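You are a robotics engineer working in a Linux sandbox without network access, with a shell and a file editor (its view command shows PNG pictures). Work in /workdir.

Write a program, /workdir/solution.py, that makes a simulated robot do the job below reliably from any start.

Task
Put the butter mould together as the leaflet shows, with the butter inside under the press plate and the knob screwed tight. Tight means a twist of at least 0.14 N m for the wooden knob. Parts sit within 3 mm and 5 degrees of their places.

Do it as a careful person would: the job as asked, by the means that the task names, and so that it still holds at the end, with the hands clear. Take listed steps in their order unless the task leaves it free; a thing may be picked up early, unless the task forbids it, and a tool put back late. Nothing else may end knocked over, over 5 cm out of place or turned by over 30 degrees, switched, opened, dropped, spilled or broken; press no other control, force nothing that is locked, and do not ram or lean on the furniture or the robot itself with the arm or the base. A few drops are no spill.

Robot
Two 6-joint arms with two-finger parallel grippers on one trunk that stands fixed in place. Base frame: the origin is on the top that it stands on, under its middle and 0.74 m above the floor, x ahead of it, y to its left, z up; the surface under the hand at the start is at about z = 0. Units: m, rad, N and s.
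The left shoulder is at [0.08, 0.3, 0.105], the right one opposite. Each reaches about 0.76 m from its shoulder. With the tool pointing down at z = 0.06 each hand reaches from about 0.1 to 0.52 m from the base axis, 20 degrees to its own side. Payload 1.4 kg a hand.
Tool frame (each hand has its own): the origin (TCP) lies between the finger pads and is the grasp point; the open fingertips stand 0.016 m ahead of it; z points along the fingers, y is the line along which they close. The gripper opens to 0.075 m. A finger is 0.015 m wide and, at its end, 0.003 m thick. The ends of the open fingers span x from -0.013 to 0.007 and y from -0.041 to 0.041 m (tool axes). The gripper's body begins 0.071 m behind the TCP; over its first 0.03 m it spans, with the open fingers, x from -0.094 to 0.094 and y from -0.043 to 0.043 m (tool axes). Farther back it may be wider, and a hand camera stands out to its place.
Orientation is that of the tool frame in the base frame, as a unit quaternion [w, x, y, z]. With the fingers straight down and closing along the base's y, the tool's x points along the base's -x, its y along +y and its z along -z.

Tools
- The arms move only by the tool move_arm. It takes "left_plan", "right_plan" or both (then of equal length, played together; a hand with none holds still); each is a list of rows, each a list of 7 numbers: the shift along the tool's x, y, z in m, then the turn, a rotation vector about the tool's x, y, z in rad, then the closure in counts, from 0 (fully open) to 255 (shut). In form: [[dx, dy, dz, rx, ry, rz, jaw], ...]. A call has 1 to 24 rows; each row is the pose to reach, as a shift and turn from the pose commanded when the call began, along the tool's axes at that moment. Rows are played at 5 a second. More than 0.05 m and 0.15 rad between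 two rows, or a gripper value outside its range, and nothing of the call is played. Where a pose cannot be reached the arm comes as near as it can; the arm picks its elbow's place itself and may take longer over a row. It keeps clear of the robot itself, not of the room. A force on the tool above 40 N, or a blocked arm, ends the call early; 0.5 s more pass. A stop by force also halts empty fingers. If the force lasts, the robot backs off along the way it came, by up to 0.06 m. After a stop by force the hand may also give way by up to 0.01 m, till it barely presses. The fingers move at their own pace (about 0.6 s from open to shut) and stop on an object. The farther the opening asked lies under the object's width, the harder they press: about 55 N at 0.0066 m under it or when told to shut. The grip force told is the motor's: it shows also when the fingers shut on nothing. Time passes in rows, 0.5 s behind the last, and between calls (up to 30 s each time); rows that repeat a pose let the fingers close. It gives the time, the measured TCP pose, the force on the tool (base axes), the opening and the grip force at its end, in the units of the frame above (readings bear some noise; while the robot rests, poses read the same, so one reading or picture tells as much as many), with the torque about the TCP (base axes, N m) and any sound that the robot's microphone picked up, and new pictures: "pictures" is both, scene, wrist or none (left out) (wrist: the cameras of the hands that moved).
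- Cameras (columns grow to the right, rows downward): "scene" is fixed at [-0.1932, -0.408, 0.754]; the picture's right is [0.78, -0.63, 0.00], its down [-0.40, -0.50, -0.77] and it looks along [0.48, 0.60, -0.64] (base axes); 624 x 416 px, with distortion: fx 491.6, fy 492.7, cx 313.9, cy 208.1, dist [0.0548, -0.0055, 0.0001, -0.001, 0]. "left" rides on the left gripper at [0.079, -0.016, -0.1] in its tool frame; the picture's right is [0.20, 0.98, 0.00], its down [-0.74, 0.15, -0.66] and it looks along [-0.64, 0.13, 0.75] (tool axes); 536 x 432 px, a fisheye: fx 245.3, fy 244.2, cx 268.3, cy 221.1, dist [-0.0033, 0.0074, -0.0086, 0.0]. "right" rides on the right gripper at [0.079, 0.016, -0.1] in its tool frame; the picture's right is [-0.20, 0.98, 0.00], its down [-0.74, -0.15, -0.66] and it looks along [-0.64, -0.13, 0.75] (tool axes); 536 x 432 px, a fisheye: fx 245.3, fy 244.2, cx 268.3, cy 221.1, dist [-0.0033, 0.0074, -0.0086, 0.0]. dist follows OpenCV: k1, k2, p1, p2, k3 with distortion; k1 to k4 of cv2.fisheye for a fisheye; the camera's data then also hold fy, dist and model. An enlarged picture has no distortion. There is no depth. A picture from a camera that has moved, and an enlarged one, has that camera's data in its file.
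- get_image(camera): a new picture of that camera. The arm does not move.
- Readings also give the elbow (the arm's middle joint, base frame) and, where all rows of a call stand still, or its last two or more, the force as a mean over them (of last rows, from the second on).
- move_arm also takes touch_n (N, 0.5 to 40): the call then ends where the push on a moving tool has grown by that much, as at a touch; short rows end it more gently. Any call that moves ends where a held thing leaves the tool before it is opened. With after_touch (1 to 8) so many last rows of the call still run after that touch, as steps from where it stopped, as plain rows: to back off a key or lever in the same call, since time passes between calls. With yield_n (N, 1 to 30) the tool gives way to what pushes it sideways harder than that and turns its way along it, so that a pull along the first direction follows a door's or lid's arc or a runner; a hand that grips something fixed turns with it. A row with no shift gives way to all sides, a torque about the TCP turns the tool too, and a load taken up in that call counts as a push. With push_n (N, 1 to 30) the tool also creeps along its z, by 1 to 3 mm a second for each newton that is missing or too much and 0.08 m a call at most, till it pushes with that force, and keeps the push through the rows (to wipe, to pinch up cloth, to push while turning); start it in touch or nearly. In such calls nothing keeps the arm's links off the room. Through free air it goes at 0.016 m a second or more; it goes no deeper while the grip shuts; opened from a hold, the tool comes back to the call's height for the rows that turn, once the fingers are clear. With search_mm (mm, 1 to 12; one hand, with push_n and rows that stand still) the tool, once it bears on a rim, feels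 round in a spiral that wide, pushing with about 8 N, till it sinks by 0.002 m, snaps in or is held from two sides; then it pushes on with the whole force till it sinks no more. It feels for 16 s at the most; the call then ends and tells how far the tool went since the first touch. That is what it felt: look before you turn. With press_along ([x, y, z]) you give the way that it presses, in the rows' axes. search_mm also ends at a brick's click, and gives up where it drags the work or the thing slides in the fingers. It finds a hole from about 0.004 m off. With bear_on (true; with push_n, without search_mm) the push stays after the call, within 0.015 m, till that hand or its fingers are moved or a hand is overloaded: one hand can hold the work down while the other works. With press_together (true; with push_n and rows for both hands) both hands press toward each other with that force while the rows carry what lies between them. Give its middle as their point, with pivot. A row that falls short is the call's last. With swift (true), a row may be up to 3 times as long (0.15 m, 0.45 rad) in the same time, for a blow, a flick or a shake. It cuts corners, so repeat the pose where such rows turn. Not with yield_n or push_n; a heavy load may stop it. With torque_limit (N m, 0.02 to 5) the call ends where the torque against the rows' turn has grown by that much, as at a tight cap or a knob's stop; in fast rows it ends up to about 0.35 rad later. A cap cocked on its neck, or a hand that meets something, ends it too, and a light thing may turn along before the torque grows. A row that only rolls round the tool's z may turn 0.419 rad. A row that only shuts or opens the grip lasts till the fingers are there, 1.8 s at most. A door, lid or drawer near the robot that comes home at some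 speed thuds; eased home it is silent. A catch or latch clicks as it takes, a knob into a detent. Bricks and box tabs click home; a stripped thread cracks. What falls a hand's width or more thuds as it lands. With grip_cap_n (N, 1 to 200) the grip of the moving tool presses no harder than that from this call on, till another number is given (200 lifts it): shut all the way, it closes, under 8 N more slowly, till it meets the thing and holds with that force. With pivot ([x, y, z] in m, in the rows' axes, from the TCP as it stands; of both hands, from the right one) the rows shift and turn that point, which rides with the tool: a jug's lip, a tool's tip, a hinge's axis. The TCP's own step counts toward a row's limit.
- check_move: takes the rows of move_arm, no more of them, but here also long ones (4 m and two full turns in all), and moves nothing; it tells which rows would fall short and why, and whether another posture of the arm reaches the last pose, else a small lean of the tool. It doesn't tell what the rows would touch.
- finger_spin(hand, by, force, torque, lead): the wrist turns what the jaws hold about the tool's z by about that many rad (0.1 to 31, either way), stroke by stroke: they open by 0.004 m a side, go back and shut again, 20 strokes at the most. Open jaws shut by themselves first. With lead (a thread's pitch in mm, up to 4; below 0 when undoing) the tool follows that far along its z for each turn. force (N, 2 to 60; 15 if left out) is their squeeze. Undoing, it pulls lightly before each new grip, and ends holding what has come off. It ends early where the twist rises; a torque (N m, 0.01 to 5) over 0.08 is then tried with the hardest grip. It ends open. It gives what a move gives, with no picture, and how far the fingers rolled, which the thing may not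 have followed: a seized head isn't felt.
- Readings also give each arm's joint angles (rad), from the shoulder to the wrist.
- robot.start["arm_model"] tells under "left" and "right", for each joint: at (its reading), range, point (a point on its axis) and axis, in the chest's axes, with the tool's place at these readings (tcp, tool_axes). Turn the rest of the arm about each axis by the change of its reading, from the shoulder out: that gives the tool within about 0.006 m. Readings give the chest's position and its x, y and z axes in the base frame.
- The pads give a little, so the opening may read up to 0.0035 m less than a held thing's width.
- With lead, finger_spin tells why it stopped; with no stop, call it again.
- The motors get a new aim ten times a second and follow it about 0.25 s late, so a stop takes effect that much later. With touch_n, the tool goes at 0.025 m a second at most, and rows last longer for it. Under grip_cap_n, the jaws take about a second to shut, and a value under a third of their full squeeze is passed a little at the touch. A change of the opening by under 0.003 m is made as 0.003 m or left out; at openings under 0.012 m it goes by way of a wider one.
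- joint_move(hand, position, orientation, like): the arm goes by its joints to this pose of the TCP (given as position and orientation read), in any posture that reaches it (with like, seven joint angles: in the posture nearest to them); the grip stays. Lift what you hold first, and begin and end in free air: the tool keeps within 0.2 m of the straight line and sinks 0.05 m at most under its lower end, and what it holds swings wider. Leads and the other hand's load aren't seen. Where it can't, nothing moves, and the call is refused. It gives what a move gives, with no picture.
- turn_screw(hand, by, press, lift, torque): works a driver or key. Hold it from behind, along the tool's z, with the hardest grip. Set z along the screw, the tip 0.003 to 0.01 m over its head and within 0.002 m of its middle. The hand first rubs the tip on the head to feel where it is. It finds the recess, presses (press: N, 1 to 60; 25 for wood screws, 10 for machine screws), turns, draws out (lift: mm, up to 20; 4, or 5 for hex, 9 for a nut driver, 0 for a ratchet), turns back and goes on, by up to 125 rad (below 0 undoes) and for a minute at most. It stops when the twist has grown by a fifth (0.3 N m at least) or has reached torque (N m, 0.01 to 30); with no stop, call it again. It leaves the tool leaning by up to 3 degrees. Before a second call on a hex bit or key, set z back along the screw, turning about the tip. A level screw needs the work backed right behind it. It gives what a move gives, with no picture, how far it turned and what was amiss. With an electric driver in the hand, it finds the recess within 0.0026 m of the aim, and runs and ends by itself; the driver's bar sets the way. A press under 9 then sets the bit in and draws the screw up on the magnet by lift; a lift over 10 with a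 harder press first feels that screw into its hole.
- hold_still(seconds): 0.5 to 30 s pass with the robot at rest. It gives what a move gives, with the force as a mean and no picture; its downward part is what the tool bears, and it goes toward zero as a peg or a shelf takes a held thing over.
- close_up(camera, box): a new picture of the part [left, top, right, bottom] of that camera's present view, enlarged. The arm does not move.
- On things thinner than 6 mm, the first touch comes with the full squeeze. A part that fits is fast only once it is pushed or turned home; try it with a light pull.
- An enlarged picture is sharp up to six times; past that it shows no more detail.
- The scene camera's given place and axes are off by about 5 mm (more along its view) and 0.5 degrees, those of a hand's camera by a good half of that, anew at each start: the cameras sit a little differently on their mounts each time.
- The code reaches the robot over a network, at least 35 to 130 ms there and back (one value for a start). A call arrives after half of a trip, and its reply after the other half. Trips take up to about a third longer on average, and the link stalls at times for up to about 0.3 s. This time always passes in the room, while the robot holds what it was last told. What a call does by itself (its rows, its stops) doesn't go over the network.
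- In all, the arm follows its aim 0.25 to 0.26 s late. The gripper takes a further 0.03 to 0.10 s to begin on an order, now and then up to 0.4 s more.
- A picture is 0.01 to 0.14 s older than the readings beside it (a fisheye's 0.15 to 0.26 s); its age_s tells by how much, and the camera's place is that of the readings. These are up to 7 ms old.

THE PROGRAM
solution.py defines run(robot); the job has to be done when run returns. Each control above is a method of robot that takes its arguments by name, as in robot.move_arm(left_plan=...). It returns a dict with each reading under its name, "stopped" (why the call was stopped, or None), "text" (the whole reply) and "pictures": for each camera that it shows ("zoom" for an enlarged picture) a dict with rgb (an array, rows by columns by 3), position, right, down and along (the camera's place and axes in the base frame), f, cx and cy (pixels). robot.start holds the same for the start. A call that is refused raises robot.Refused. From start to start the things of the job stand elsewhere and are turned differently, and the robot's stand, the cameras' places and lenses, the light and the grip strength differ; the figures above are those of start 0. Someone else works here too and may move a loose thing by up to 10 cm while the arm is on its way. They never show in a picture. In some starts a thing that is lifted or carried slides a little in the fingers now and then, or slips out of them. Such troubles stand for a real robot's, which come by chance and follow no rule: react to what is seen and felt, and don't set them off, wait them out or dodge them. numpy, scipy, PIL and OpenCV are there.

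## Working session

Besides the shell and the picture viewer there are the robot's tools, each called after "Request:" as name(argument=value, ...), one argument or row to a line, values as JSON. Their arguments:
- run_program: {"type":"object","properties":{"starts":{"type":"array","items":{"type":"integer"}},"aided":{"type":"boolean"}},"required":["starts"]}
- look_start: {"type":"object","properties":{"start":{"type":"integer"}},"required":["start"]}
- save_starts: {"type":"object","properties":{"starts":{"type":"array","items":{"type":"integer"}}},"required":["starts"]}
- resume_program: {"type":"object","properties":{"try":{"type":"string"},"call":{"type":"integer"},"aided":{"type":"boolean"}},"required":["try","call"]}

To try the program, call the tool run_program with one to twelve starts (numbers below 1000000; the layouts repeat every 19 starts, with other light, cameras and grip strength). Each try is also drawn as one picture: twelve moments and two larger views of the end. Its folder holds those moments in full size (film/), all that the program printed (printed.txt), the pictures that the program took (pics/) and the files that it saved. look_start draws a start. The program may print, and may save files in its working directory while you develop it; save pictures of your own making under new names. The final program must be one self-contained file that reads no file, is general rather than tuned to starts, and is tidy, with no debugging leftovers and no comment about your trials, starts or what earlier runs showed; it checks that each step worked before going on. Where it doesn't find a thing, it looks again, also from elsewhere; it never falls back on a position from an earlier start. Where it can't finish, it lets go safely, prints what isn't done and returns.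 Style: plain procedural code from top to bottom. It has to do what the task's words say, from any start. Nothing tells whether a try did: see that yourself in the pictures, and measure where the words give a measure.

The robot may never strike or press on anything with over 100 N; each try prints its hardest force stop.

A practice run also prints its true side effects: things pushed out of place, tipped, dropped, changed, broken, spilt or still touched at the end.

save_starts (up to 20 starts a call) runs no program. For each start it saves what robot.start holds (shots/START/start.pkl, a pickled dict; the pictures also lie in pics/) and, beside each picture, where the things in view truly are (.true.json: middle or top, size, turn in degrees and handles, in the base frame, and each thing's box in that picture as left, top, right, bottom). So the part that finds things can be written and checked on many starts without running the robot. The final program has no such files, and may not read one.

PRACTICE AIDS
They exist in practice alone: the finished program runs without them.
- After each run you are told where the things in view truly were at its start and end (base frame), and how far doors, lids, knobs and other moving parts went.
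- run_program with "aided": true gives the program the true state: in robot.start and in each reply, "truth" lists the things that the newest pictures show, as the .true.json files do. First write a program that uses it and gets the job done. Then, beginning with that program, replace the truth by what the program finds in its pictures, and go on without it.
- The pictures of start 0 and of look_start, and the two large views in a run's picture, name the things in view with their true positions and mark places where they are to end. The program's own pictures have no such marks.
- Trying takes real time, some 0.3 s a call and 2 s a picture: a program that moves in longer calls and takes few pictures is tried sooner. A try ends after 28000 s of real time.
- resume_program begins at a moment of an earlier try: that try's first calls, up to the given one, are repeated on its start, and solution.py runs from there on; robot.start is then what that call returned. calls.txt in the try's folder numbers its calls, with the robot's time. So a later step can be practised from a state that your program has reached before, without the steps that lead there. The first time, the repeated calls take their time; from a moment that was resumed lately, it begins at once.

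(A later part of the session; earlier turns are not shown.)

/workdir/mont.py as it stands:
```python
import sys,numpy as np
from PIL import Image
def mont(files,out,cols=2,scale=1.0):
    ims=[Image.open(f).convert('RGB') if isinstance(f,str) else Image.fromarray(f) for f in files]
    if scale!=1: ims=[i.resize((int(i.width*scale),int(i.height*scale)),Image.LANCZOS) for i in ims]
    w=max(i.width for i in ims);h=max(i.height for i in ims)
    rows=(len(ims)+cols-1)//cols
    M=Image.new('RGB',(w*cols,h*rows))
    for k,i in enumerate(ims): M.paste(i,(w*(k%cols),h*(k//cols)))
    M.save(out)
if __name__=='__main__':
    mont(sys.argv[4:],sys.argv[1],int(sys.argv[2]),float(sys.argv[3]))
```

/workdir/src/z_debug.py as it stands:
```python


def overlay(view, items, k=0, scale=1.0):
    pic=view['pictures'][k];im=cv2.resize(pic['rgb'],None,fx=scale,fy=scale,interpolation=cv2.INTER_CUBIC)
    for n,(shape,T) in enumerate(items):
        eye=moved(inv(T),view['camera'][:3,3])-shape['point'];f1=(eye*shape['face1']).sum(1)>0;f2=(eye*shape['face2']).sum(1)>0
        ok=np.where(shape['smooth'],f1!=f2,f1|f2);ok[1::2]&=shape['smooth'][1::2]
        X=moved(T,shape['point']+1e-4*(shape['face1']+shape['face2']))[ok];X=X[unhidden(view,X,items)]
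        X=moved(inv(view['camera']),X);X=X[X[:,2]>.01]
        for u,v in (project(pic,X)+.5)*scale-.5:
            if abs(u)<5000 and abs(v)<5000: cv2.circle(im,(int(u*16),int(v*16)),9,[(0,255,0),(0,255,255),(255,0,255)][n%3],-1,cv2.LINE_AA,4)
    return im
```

View /workdir/pics/a.png

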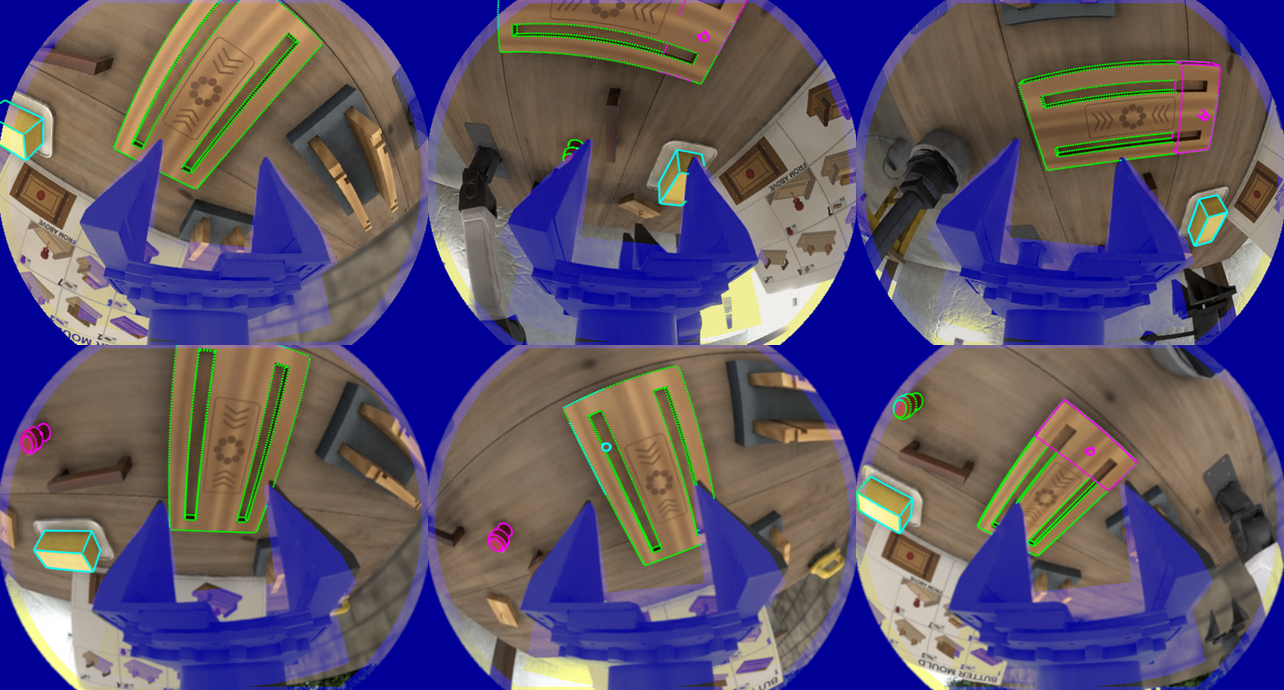

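```bash
cd /workdir; ls; ls src dev runs; cat build.py; cat src/a_shapes.py
```

```text
build.py
dev
mont.py
pics
runs
shots
solution.py
src
start0
tr.py
dev:
__pycache__
fit17.pkl
fit7.pkl
fit8.pkl
k0.py
kin.pkl
sol.py
t1.py
t2.py
t3.py
t4.py
t5.py
t6.py
t7.py
t8.py
v0.py
v1.py
v2.py

runs:
002_start7
003_start7
004_start7
005_start17
005_start7
005_start8
005_start9
006_start17
006_start7
006_start8
008_start5

src:
a_shapes.py
b_vision.py
z_debug.py
import sys,glob,re
final='--final' in sys.argv
extra=[a for a in sys.argv[1:] if a.endswith('.py')]
src=''.join(open(f).read() for f in sorted(glob.glob('/workdir/src/[a-y]_*.py')))
if final:
    src=''.join(l for l in src.splitlines(True) if not l.rstrip().endswith('#dbg'))
else:
    src+=open('/workdir/src/z_debug.py').read()
for f in extra: src+='\n\n'+open(f).read()
open('/workdir/dev/sol.py' if '--lib' in sys.argv else '/workdir/solution.py','w').write(src)
"""Puts the butter mould together: sides, ends, clamps, butter, press plate, knob.

Every part has an edge model that is fitted to the hand cameras' pictures.  A first
look round finds the parts and calibrates both arms.  Each part is then picked up,
lined up with its place by sight, felt home, and checked before the next one.
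Poses are 4 x 4 matrices in the base frame, in metres; shapes are given in millimetres.
"""
import itertools

import cv2
import numpy as np
from scipy.optimize import least_squares
from scipy.spatial import ConvexHull
from scipy.spatial.transform import Rotation

MM = 1e-3
DEG = np.pi / 180
HANDS = ('left', 'right')
RANDOM = np.random.default_rng(0)


class Trouble(Exception):
    """A step did not work out; the text says why."""


# ---------------------------------------------------------------- poses

def pose(rotation=np.eye(3), position=(0, 0, 0)):
    T = np.eye(4)
    T[:3, :3] = rotation
    T[:3, 3] = position
    return T


def shift(x=0.0, y=0.0, z=0.0):
    return pose(position=(x, y, z))


def turn(axis, angle):
    """Rotation(s) about the x, y or z axis (0, 1, 2)."""
    T = np.tile(np.eye(4), np.shape(angle) + (1, 1))
    i, j = (axis + 1) % 3, (axis + 2) % 3
    T[..., i, i] = T[..., j, j] = np.cos(angle)
    T[..., j, i] = np.sin(angle)
    T[..., i, j] = -np.sin(angle)
    return T


def flat(x, y, z, yaw):
    """Upright pose(s) at a place, turned by yaw."""
    x, y, z, yaw = np.broadcast_arrays(x, y, z, yaw)
    T = turn(2, yaw)
    T[..., :3, 3] = np.stack([x, y, z], -1)
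    return T


def inv(T):
    return np.linalg.inv(T)


def moved(T, points):
    return points @ np.swapaxes(T[..., :3, :3], -1, -2) + (T[:3, 3] if T.ndim == 2 else T[..., None, :3, 3])


def from_step(step):
    """Pose from a shift and a rotation vector."""
    return pose(Rotation.from_rotvec(step[3:]).as_matrix(), step[:3])


def to_step(T):
    return np.r_[T[:3, 3], Rotation.from_matrix(T[:3, :3]).as_rotvec()]


def about(point, T):
    """The motion T carried out about a point instead of the origin."""
    return shift(*point) @ T @ shift(*-np.asarray(point))


def unit(v):
    return v / (np.linalg.norm(v, axis=-1, keepdims=True) + 1e-12)


def yaw_of(T):
    return np.arctan2(T[1, 0] - T[0, 1], T[0, 0] + T[1, 1])


def lean_of(T):
    return np.arccos(np.clip(T[2, 2], -1, 1))


# ---------------------------------------------------------------- shapes
# A shape holds samples of its edges (point, direction, the normals of the two faces
# that meet there, length, colour) and the convex pieces that it is made of.

# Mean and spread of each material: log brightness, log red/green, log green/blue,
# all taken against the table top's own.
COLOURS = {
    'table': ((-0.1, 0.0, 0.0), (0.4, 0.03, 0.04)),
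    'wood': ((0.0, 0.11, 0.2), (0.5, 0.06, 0.07)),
    'walnut': ((-0.6, 0.17, 0.02), (0.4, 0.08, 0.06)),
    'red': ((-0.5, 0.8, 0.0), (0.5, 0.25, 0.15)),
    'yellow': ((0.4, -0.08, 0.45), (0.35, 0.06, 0.18)),
    'slate': ((-0.5, -0.38, -0.33), (0.4, 0.09, 0.09)),
    'white': ((0.5, -0.14, -0.15), (0.35, 0.05, 0.07)),
    'black': ((-1.0, -0.18, -0.22), (0.5, 0.06, 0.08)),
}
COLOUR = {name: i for i, name in enumerate(COLOURS)}
EDGE_KEYS = ('point', 'along', 'face1', 'face2', 'length', 'smooth', 'colour')


def make_shape(edges, pieces):
    shape = {key: np.array(values) for key, values in zip(EDGE_KEYS, zip(*edges))}
    shape['pieces'] = pieces
    return with_planes(shape)


def with_planes(shape):
    planes = [np.unique(ConvexHull(piece).equations.round(7), axis=0) for piece in shape['pieces']]
    shape['planes'] = np.vstack(planes)
    shape['first'] = np.cumsum([0] + [len(p) for p in planes[:-1]])
    shape['corners'] = np.vstack(shape['pieces'])
    return shape


def box_corners(box):
    return np.array(list(itertools.product(*np.reshape(box, (3, 2))))) * MM


def mirrored(x0, x1, y0, y1, z0, z1):
    """A box with its mirror images in x and y."""
    return list({(*sorted((a * x0, a * x1)), *sorted((b * y0, b * y1)), z0, z1)
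                 for a in (1, -1) for b in (1, -1)})


def joined_boxes(boxes, colour):
    """The shape that some boxes (x0, x1, y0, y1, z0, z1) make together."""
    spans = np.reshape(boxes, (-1, 3, 2)).astype(float)
    grid = [np.unique(spans[:, axis]) for axis in range(3)]
    cells = np.stack(np.meshgrid(*[(g[1:] + g[:-1]) / 2 for g in grid], indexing='ij'), -1)[..., None, :]
    full = np.pad(((cells > spans[..., 0]) & (cells < spans[..., 1])).all(-1).any(-1), 1)
    edges = []
    for a in range(3):
        b, c = (a + 1) % 3, (a + 2) % 3
        for j, k in itertools.product(range(len(grid[b])), range(len(grid[c]))):
            round_line = full.transpose(a, b, c)[1:-1, j:j + 2, k:k + 2].reshape(-1, 4)
            i = 0
            for filled, run in itertools.groupby(map(tuple, round_line)):
                n = len(list(run))
                begin, end = grid[a][i] + 0.7, grid[a][i + n] - 0.7
                i += n
                if sum(filled) in (1, 3):
                    out = np.array(filled, float) @ [[1, 1], [1, -1], [-1, 1], [-1, -1]]
                    count = max(1, round((end - begin) / 1.5))
                    for s in begin + (np.arange(count) + 0.5) * (end - begin) / count:
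                        point = np.roll([s, grid[b][j], grid[c][k]], a) * MM
                        edges.append((point, np.eye(3)[a], np.eye(3)[b] * out[0], np.eye(3)[c] * out[1],
                                      (end - begin) / count * MM, False, COLOUR[colour]))
    return make_shape(edges, [box_corners(box) for box in boxes])


def turned(profile, rims, colour):
    """A shape of revolution about z from its (radius, height) profile; rims lists its sharp corners."""
    profile = np.array([(0, profile[0][1]), *profile, (0, profile[-1][1])]) * MM
    slopes = unit(np.diff(profile, axis=0))
    normals = [np.array([dz, 0, -dr]) for dr, dz in slopes]
    step = 6 * DEG
    edges = []
    for i in rims:
        radius, z = profile[i + 1]
        for R in turn(2, np.arange(60) * step)[:, :3, :3]:
            edges.append((R @ [radius, 0, z], R[:, 1], R @ normals[i], R @ normals[i + 1],
                          radius * step, False, COLOUR[colour]))
    pieces = []
    half = turn(2, step / 2)[:3, :3]
    for i in range(1, len(profile) - 2):
        length = np.linalg.norm(profile[i + 1] - profile[i])
        count = max(1, round(length / (2 * MM)))
        for R in turn(2, np.arange(60) * step)[:, :3, :3]:
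            for s in (np.arange(count) + 0.5) / count:
                radius, z = profile[i] + s * (profile[i + 1] - profile[i])
                edges.append((R @ [radius, 0, z], R @ [slopes[i, 0], 0, slopes[i, 1]], R @ half @ normals[i],
                              R @ half.T @ normals[i], length / count, True, COLOUR[colour]))
        pieces.append(np.array([R @ [radius, 0, z] for radius, z in profile[i:i + 2]
                                for R in turn(2, np.arange(12) * 30 * DEG)[:, :3, :3]]))
    return make_shape(edges, pieces)


def combined(members):
    """One rigid shape from (shape, pose) pairs."""
    shape = {key: np.concatenate([s[key] for s, _ in members]) for key in ('length', 'smooth', 'colour')}
    shape['point'] = np.vstack([moved(T, s['point']) for s, T in members])
    for key in ('along', 'face1', 'face2'):
        shape[key] = np.vstack([s[key] @ T[:3, :3].T for s, T in members])
    shape['pieces'] = [moved(T, piece) for s, T in members for piece in s['pieces']]
    return with_planes(shape)


def slotted_board(x, y, z, floor, slot_x, slot_y0, slot_y1, colour):
    """A board with two slots along x."""
    return joined_boxes([(-x, x, -y, y, 0, floor), (-x, x, -slot_y0, slot_y0, 0, z)]
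                        + mirrored(-x, x, slot_y1, y, 0, z) + mirrored(slot_x, x, -y, y, 0, z), colour)


# Each part's origin is the middle of its foot; x runs along it, the fingers close along y.
# A side has its grooves on the +y face.
SHAPES = {
    'base': slotted_board(120, 62, 22, 12, 100.4, 27.6, 42.4, 'wood'),
    'side holder': slotted_board(115, 55, 24, 10, 101, 22.1, 37.9, 'slate'),
    'end holder': slotted_board(45, 55, 24, 10, 33.6, 22.8, 37.2, 'slate'),
    'side': joined_boxes([(-100, 100, -7, 2, 0, 64), (-77.6, 77.6, -7, 2, 0, 70), (-59.6, 59.6, -7, 7, 0, 70)]
                         + mirrored(72.6, 100, -7, 7, 0, 64) + mirrored(72.6, 77.6, -7, 7, 0, 70)
                         + mirrored(93.2, 100, -7, 7, 0, 70), 'wood'),
    'end': joined_boxes([(-32.5, 32.5, -6, 6, 0, 60)], 'wood'),
    'clamp': joined_boxes([(-55, 55, -7, 7, 25, 40)] + mirrored(43, 55, -7, 7, 0, 40), 'walnut'),
    'butter': joined_boxes([(-57, 57, -25, 25, 0, 50)], 'yellow'),
    'plate': combined([(joined_boxes([(-59, 59, -27, 27, 0, 18)], 'wood'), np.eye(4)),
                       (turned([(4, 18), (4, 32)], (0, 1), 'yellow'), np.eye(4))]),
    'knob': turned([(13, 0), (12.5, 6), (9, 14), (16, 20), (16, 33), (12, 38)], (0, 3, 4, 5), 'red'),
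}


def hand_shape(width):
    """Fingers, gripper body, wrist and camera in the tool frame, for an opening."""
    finger = np.array([(x, y, z) for xs, ys, z in (((-7, 6), (0, 3), 16), ((-15, 7), (0, 5.5), -4),
                                                   ((-62, 9), (0, 23), -54), ((-75, 9), (0, 24), -70))
                       for x in xs for y in ys]) * MM + (0, width / 2, 0)
    pieces = [finger, finger * (1, -1, 1), box_corners((-85, 9, -48, 48, -100, -64)),
              box_corners((-80, -8, -36, 36, -230, -100)), box_corners((-10, 96, -30, 30, -140, -104))]
    return with_planes({'pieces': pieces})


def hidden_by(shape, points, eye):
    """Which points (in the shape's frame) the shape hides from the eye."""
    normals, offsets = shape['planes'][:, :3], shape['planes'][:, 3]
    height = points @ normals.T + offsets
    rate = (eye @ normals.T + offsets) - height
    rate[np.abs(rate) < 1e-12] = 1e-12
    t = -height / rate
    enter = np.maximum.reduceat(np.where(rate < 0, t, 0), shape['first'], axis=1)
    leave = np.minimum.reduceat(np.where(rate > 0, t, 1), shape['first'], axis=1)
    return (np.maximum(enter, 0) < np.minimum(leave, 1)).any(1)


def gap_to(shape, points):
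    """Roughly how far each point (in the shape's frame) lies outside the shape."""
    height = points @ shape['planes'][:, :3].T + shape['planes'][:, 3]
    return np.maximum.reduceat(height, shape['first'], axis=-1).min(-1)
```

```bash
cd /workdir; cat src/b_vision.py; cat src/z_debug.py; cat dev/t8.py
```

```text
# ---------------------------------------------------------------- pictures
# A view holds the pictures taken from one place (the whole one first, then enlarged
# ones), the camera's pose, and the shapes with poses that may hide things from it.

def camera_pose(picture):
    u, _, vt = np.linalg.svd(np.c_[picture['right'], picture['down'], picture['along']])
    return pose(u @ vt, picture['position'])


def project(picture, points):
    """Pixels of points given in the camera's frame."""
    x, y, z = points[..., 0], points[..., 1], points[..., 2]
    if picture.get('model') == 'fisheye':
        radius = np.hypot(x, y) + 1e-12
        angle = np.arctan2(radius, z)
        scale = angle * np.polyval([*picture['dist'][::-1], 1], angle ** 2) / radius
        x, y = x * scale, y * scale
    else:
        x, y = x / np.maximum(z, 1e-3), y / np.maximum(z, 1e-3)
        if picture.get('model'):
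            k1, k2, p1, p2, k3 = picture['dist']
            r2 = np.minimum(x * x + y * y, 2)
            scale = 1 + r2 * (k1 + r2 * (k2 + r2 * k3))
            x, y = x * scale + 2 * p1 * x * y + p2 * (r2 + 2 * x * x), y * scale + 2 * p2 * x * y + p1 * (r2 + 2 * y * y)
    return np.stack([picture['f'] * x + picture['cx'], picture.get('fy', picture['f']) * y + picture['cy']], -1)


def in_picture(picture, pixels, margin=3):
    rows, columns = picture['rgb'].shape[:2]
    u, v = pixels[..., 0], pixels[..., 1]
    inside = (u > margin) & (v > margin) & (u < columns - 1 - margin) & (v < rows - 1 - margin)
    if picture.get('model') == 'fisheye':
        inside &= np.hypot(u - picture['cx'], v - picture['cy']) < columns / 2 - 6 - margin
    return inside


def sample(image, pixels):
    pixels = pixels.astype(np.float32)
    return cv2.remap(image, pixels[..., 0], pixels[..., 1], cv2.INTER_LINEAR, borderMode=cv2.BORDER_REPLICATE)


def tints(picture):
    """Log brightness and the two log colour ratios of each pixel."""
    if 'tints' not in picture:
        light = np.log(cv2.GaussianBlur(picture['rgb'].astype(np.float32), (0, 0), 0.8) + 4)
        picture['tints'] = np.dstack([light.mean(2), light[..., 0] - light[..., 1], light[..., 1] - light[..., 2]])
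    return picture['tints']


def table_tint(views):
    """The commonest warm tint on the work top, as these views of one camera show it."""
    spots = np.stack(np.meshgrid(np.arange(0.08, 0.58, 0.01), np.arange(-0.55, 0.7, 0.01), [0]), -1).reshape(-1, 3)
    seen = []
    for view in views:
        picture = view['pictures'][0]
        pixels = project(picture, moved(inv(view['camera']), spots))
        seen.append(sample(tints(picture), pixels[None, in_picture(picture, pixels)])[0])
    seen = np.vstack(seen)
    seen = seen[(seen[:, 1] > 0.04) & (seen[:, 0] > 3.3)]
    bins = np.arange(0, 0.6, 0.01)
    counts = cv2.GaussianBlur(np.histogram2d(seen[:, 1], seen[:, 2], [bins, bins])[0], (0, 0), 2)
    mode = bins[list(np.unravel_index(counts.argmax(), counts.shape))] + 0.005
    return np.median(seen[(np.abs(seen[:, 1:] - mode) < 0.04).all(1)], 0)


def materials(view, picture):
    """For each pixel, how likely each of the materials is."""
    if 'materials' not in picture:
        tint = tints(picture) - np.float32(view['table'])
        odds = np.array([(1 + cv2.transform(((tint - np.float32(mean)) / np.float32(spread)) ** 2, np.ones((1, 3))) / 8)
                         ** np.float32(-5.5) / np.float32(np.prod(spread)) for mean, spread in COLOURS.values()])
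        picture['materials'] = odds / (odds.sum(0) + np.float32(1e-3))
    return picture['materials']


def material_at(maps, colour, pixels):
    u = np.clip(pixels[..., 0] + 0.5, 0, maps.shape[2] - 1).astype(int)
    v = np.clip(pixels[..., 1] + 0.5, 0, maps.shape[1] - 1).astype(int)
    return maps[colour, v, u]


def unhidden(view, points, others):
    """Which points (in the base frame) neither the hand nor the other things hide."""
    free = np.ones(len(points), bool)
    for shape, T in list(others) + view['screens']:
        back = inv(T)
        free[free] = ~hidden_by(shape, moved(back, points[free]), moved(back, view['camera'][:3, 3]))
    return free


# ---------------------------------------------------------------- fitting shapes to pictures

def edge_marks(view, pictures, shape, T, others, reach):
    """Looks across each visible edge of the shape, in the sharpest picture that shows it.

    Gives, for each sample, how a small step of the shape moves it across its edge (in
    pixels), and the offsets and strengths of the picture's edges within reach pixels.
    """
    in_camera = inv(view['camera']) @ T
    to_eye = inv(in_camera)[:3, 3] - shape['point']
    front1, front2 = (to_eye * shape['face1']).sum(1) > 0, (to_eye * shape['face2']).sum(1) > 0
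    index = np.nonzero(np.where(shape['smooth'], front1 != front2, front1 | front2))[0]
    points = moved(in_camera, shape['point'][index])
    ahead = points + 1e-4 * shape['along'][index] @ in_camera[:3, :3].T
    best, scale = np.full(len(index), -1), np.zeros(len(index))
    for k, picture in enumerate(pictures):
        pixels = project(picture, points)
        stretch = np.linalg.norm(project(picture, ahead) - pixels, axis=1) / 1e-4
        better = in_picture(picture, pixels) & (points[:, 2] > 0.01) & (stretch > scale)
        best[better], scale[better] = k, stretch[better]
    run = np.cumsum(scale * shape['length'][index])
    spacing = max(4.0, run[-1] / 900)
    keep = (best >= 0) & (np.diff(run // spacing, prepend=0) > 0)
    outward = shape['face1'][index] + shape['face2'][index]
    keep[keep] = unhidden(view, moved(T, shape['point'][index] + 1e-4 * outward)[keep], [(shape, T), *others])
    marks = []
    for k, picture in enumerate(pictures):
        mine = keep & (best == k)
        if not mine.any():
            continue
        i = index[mine]
        pixels = project(picture, points[mine])
        slope = np.stack([project(picture, points[mine] + 1e-5 * axis) - pixels for axis in in_camera[:3, :3].T], -1) / 1e-5
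        tangent = unit(np.einsum('nij,nj->ni', slope, shape['along'][i]))
        normal = np.c_[-tangent[:, 1], tangent[:, 0]]
        normal *= np.where(np.einsum('ni,nij,nj->n', normal, slope, outward[mine]) < 0, -1, 1)[:, None]
        across = np.einsum('ni,nij->nj', normal, slope)
        offsets = np.arange(-reach - 4, reach + 4.1, 0.5)
        line = pixels[:, None] + offsets[:, None] * normal[:, None]
        if 'light' not in picture:
            picture['light'] = np.log(cv2.GaussianBlur(picture['rgb'].astype(np.float32), (0, 0), 0.6) + 12)
        light = sum(sample(picture['light'], line + s * tangent[:, None]) for s in (-2.2, -0.7, 0.7, 2.2)) / 4
        change = np.linalg.norm(light[:, 9:-7] - light[:, 7:-9], axis=-1)
        before, middle, after = change[:, :-2], change[:, 1:-1], change[:, 2:]
        floor = 0.035 ** 2 + (4 * np.percentile(change, 25)) ** 2
        own = material_at(materials(view, picture), shape['colour'][i][:, None], line)
        sums = np.cumsum(own, axis=1)
        inside, outside = (sums[:, 7:-11] - sums[:, 1:-17]) / 6, (sums[:, 16:-2] - sums[:, 10:-8]) / 6
        outline = (front1 != front2)[i][:, None]
        strength = middle ** 2 / (middle ** 2 + floor) * (middle >= before) * (middle > after)
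        weight = strength * np.where(outline, 0.15 + 0.35 * inside + 0.5 * inside * (1 - outside), 0.15 + 0.35 * inside)
        place = offsets[9:-9] + 0.25 * (before - after) / np.minimum(before - 2 * middle + after, -1e-9)
        top = np.argsort(-weight, axis=1)[:, :5]
        marks.append((np.c_[across, np.cross(shape['point'][i], across)],
                      *(np.take_along_axis(a, top, 1) for a in (place, weight, strength * (0.3 + 0.7 * inside)))))
    return [np.vstack(part) for part in zip(*marks)]


def settle(marks, steps, prior, origin, blurs):
    """Draws each trial step toward the nearest edges; gives the steps, their scores and information."""
    across, place, weight, _ = marks
    for blur in blurs:
        miss = place - (steps @ across.T)[..., None]
        match = weight * np.exp(-0.5 * (miss / blur) ** 2)
        share = match / (match.sum(-1, keepdims=True) + 0.12)
        noise = 2 * max(blur, 0.8) ** 2
        information = (across.T * share.sum(-1)[:, None]) @ across / noise
        pull = (share * miss).sum(-1) @ across / noise + (origin - steps) @ prior
        steps = steps + np.linalg.solve(information + prior, pull[..., None])[..., 0]
    scores = match.max(-1).sum(-1) - 0.5 * ((steps - origin) @ prior * (steps - origin)).sum(-1)
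    return steps, scores, information


def fit(view, shape, guess, spread, others=(), search=True):
    """Fits a shape's pose to a view.

    spread is how far the guess may be off: three shifts and three turns along the shape's
    own axes.  Gives the pose, the share of its edges that the pictures bear out, the
    number of edge samples and the information that they give.
    """
    prior = np.diag(np.asarray(spread, float) ** -2)
    T = guess
    whole = view['pictures'][:1]
    rounds = [(whole, 18, 2.5), (whole, 7, 1.2)] if search else []
    rounds += [(whole, 3, 0)] + [(view['pictures'], 5, 0)] * (1 + (len(view['pictures']) > 1))
    for pictures, reach, blur in rounds:
        marks = edge_marks(view, pictures, shape, T, others, reach)
        if not marks or len(marks[0]) < 15:
            return {'pose': guess, 'match': 0.0, 'count': 0}
        across, place, weight, strength = marks
        origin = to_step(inv(T) @ guess)
        steps = np.zeros((1, 6))
        if blur:
            width = np.linalg.cholesky(inv(prior + across.T @ across / len(across) / (0.45 * reach) ** 2))
            steps = np.r_[steps, RANDOM.normal(size=(700, 6)) @ width.T * RANDOM.uniform(0.2, 1, (700, 1))]
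            miss = np.float32(place[::2]) - np.float32(steps @ across[::2].T)[..., None]
            scores = (np.float32(weight[::2]) / (1 + (miss / np.float32(blur)) ** 2)).max(-1).sum(-1)
            steps = steps[np.r_[0, np.argsort(-scores)[:15]]]
        blurs = [b for b in (3, 2.5, 2, 1.6) if b <= 1.4 * blur] + [1.4, 1.2, 1, 0.9, 0.8, 0.8]
        steps, scores, information = settle(marks, steps, prior, origin, blurs)
        best = scores.argmax()
        T = T @ from_step(steps[best])
    miss = place - (across @ steps[best])[:, None]
    match = (strength * np.exp(-0.5 * (miss / 1.2) ** 2)).max(1).mean()
    return {'pose': T, 'match': match, 'count': len(across), 'information': information[best]}


def outline_maps(view):
    """Blurred materials of the view's whole picture, and where the hand leaves it clear."""
    if 'maps' not in view:
        picture = view['pictures'][0]
        clear = in_picture(picture, np.stack(np.indices(picture['rgb'].shape[:2])[::-1], -1)).astype(np.uint8)
        for shape, T in view['screens']:
            for piece in shape['pieces'][:3]:
                points = moved(inv(view['camera']) @ T, piece)
                mixed = (points[:, None] + np.linspace(0, 1, 5)[:, None, None, None] * (points - points[:, None]))
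                cv2.fillConvexPoly(clear, cv2.convexHull(project(picture, mixed).reshape(-1, 2).astype(np.int32)), 0)
        view['maps'] = np.array([cv2.GaussianBlur(m, (0, 0), 1.2) for m in materials(view, picture)] + [clear], np.float32)
    return view['maps']


def outline_scores(views, shape, poses, depth):
    """How well the shape's colour fills its outline, and ends there, at each of the poses."""
    sharp = np.nonzero(~shape['smooth'])[0]
    run = np.cumsum(shape['length'][sharp])
    i = sharp[np.searchsorted(run, (np.arange(130) + 0.5) / 130 * run[-1])]
    point, along, face1, face2, colour = (shape[key][i] for key in ('point', 'along', 'face1', 'face2', 'colour'))
    gained, seen, most = np.zeros((3, len(poses)))
    for view in views:
        picture, maps = view['pictures'][0], outline_maps(view)
        in_camera = inv(view['camera']) @ poses
        to_eye = inv(in_camera)[:, None, :3, 3] - point
        h, s = np.nonzero(((to_eye * face1).sum(-1) > 0) != ((to_eye * face2).sum(-1) > 0))
        out = np.cross(along[s], unit(to_eye[h, s]))
        length = np.linalg.norm(out, axis=1)
        out = unit(out) * np.sign((out * (face1 + face2)[s]).sum(1))[:, None] * depth
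        pair = project(picture, moved(in_camera[h], point[s, None] + out[:, None] * [[-1], [1]]))
        near = np.minimum(1, picture['f'] / 900 / np.linalg.norm(to_eye[h, s], axis=1)) ** 2
        clear = length * material_at(maps, -1, pair).min(1)
        inside, outside = material_at(maps, colour[s, None], pair).T
        paper = material_at(maps, COLOUR['white'], pair[:, 1]) * (colour[s] != COLOUR['yellow'])
        whole = np.bincount(h, length, len(poses)) + 1e-9
        gained += np.bincount(h, near * clear * (inside * (1 - paper) - outside), len(poses)) / whole
        seen += np.bincount(h, near * clear, len(poses)) / whole
        most = np.maximum(most, np.bincount(h, near, len(poses)) / (np.bincount(h, minlength=len(poses)) + 1e-9))
    return gained / np.maximum(seen, 0.6 * most + 1e-3)


def find(views, shape, rest, area, count=3, period=np.pi, wobble=0.0):
    """The likeliest poses, with scores, of a shape that lies in the pose rest, moved and turned on the table.

    area is (x0, x1, y0, y1); wobble (rad) is how far the cameras may be off level.
    """
    middles = moved(rest, np.array([piece.mean(0) for piece in shape['pieces']]))
    own = np.unique(shape['colour'])
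    spots = np.stack(np.meshgrid(np.arange(*area[:2], 0.007), np.arange(*area[2:], 0.007)), -1).reshape(-1, 2)
    yaws = np.arange(0, period, 7.5 * DEG)
    probes = moved(rest, shape['point'][::len(shape['point']) // 14 + 1])
    probes += 0.25 * (middles[np.linalg.norm(probes[:, None] - middles, axis=-1).argmin(1)] - probes)

    def filled(points):
        total, weight = np.zeros((2, len(points)))
        for view in views:
            maps = outline_maps(view)
            pixels = project(view['pictures'][0], moved(inv(view['camera']), points))
            clear = material_at(maps, -1, pixels)
            total += (sum(material_at(maps, c, pixels) for c in own) * clear).sum(1)
            weight += clear.sum(1)
        return total / np.maximum(weight, 0.5 * points.shape[1])

    top = moved(rest, shape['corners'])[:, 2].max()
    column = np.c_[spots, np.zeros(len(spots))][:, None] + np.linspace(0.1, 0.9, 5)[:, None] * (0, 0, top)
    spots = spots[filled(column) > 0.08]
    if not len(spots):
        return []
    poses = flat(spots[:, :1], spots[:, 1:], 0, yaws).reshape(-1, 4, 4)
    poses = poses[np.argsort(-filled(moved(poses, probes)))[:1500]] @ rest
    scores = outline_scores(views, shape, poses, 0.006)
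    found = []
    while len(found) < count and scores.max() > 0.1:
        T = poses[scores.argmax()]
        scores[np.linalg.norm(poses[:, :3, 3] - T[:3, 3], axis=1) < 0.03] = 0
        for size in (1, 0.7, 0.4, 0.2):
            steps = RANDOM.normal(size=(50, 6)) * size * [0.004, 0.004, 0.1 * wobble, wobble, wobble, 0.05]
            tried = np.array([T] + [about(T[:3, 3], from_step(step)) @ T for step in steps])
            score = outline_scores(views, shape, tried, 0.003 + 0.002 * size)
            T = tried[score.argmax()]
        found.append((score.max(), T))
    return sorted(found, key=lambda pair: -pair[0])


def overlay(view, items, k=0, scale=1.0):
    pic=view['pictures'][k];im=cv2.resize(pic['rgb'],None,fx=scale,fy=scale,interpolation=cv2.INTER_CUBIC)
    for n,(shape,T) in enumerate(items):
        eye=moved(inv(T),view['camera'][:3,3])-shape['point'];f1=(eye*shape['face1']).sum(1)>0;f2=(eye*shape['face2']).sum(1)>0
        ok=np.where(shape['smooth'],f1!=f2,f1|f2);ok[1::2]&=shape['smooth'][1::2]
        X=moved(T,shape['point']+1e-4*(shape['face1']+shape['face2']))[ok];X=X[unhidden(view,X,items)]
        X=moved(inv(view['camera']),X);X=X[X[:,2]>.01]
        for u,v in (project(pic,X)+.5)*scale-.5:
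            if abs(u)<5000 and abs(v)<5000: cv2.circle(im,(int(u*16),int(v*16)),9,[(0,255,0),(0,255,255),(255,0,255)][n%3],-1,cv2.LINE_AA,4)
    return im
import time;t0=time.time()
from sol import *
print('import',time.time()-t0)
import pickle,sys; sys.path.append('..')
from mont import mont
np.set_printoptions(suppress=True,linewidth=170,precision=2)
def rd(r,h):
    q=r[h+'_orientation'];return pose(Rotation.from_quat(q[1:]+q[:1]).as_matrix(),r[h+'_position'])
start,L=pickle.load(open('fit8.pkl','rb'))
V={}
for e in L:
    h=e['hand'];V.setdefault(h,[]).append(dict(pictures=e['pics'][:1],camera=camera_pose(e['pics'][0]),screens=[(hand_shape(.075),rd(e['r'],h))]))
G={'side holder':combined([(SHAPES['side holder'],np.eye(4))]+[(SHAPES['side'],shift(0,y,.01)) for y in(-.03,.03)]),'end holder':combined([(SHAPES['end holder'],np.eye(4))]+[(SHAPES['end'],shift(0,y,.01)) for y in(-.03,.03)])}
TT={t['name'].replace('mould ','').replace('press ','').replace('wooden ','').replace(' block',''):t for t in start['truth']}
ims=[]
for h in V:
    tb=table_tint(V[h]);print(h,tb)
    for v in V[h][:6]:
        v['table']=tb;items=[];o='';t0=time.time()
        for k in ('base','side holder','end holder','butter','plate','knob'):
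            sh=G.get(k,SHAPES[k]);x,y=v['camera'][:2,3]
            f=find([v],sh,np.eye(4),(.05,.7,y-.4,y+.4),2,.01 if k=='knob' else np.pi,.04)
            if f and f[0][0]>.4:
                r=fit(v,sh,f[0][1],[.01,.01,.01,.06,.06,.06]);items.append((sh,r['pose']))
                o+=' | %s %.2f %.2f n%d e%.0f'%(k,f[0][0],r['match'],r['count'],1e3*np.linalg.norm(r['pose'][:2,3]-TT[k]['centre'][:2]))
        print('%.1fs'%(time.time()-t0),o);im=overlay(v,items);im[outline_maps(v)[-1]==0,2]=150;ims.append(im)
mont(ims[:3]+ims[6:9],'../pics/a.png',3,.8)
```

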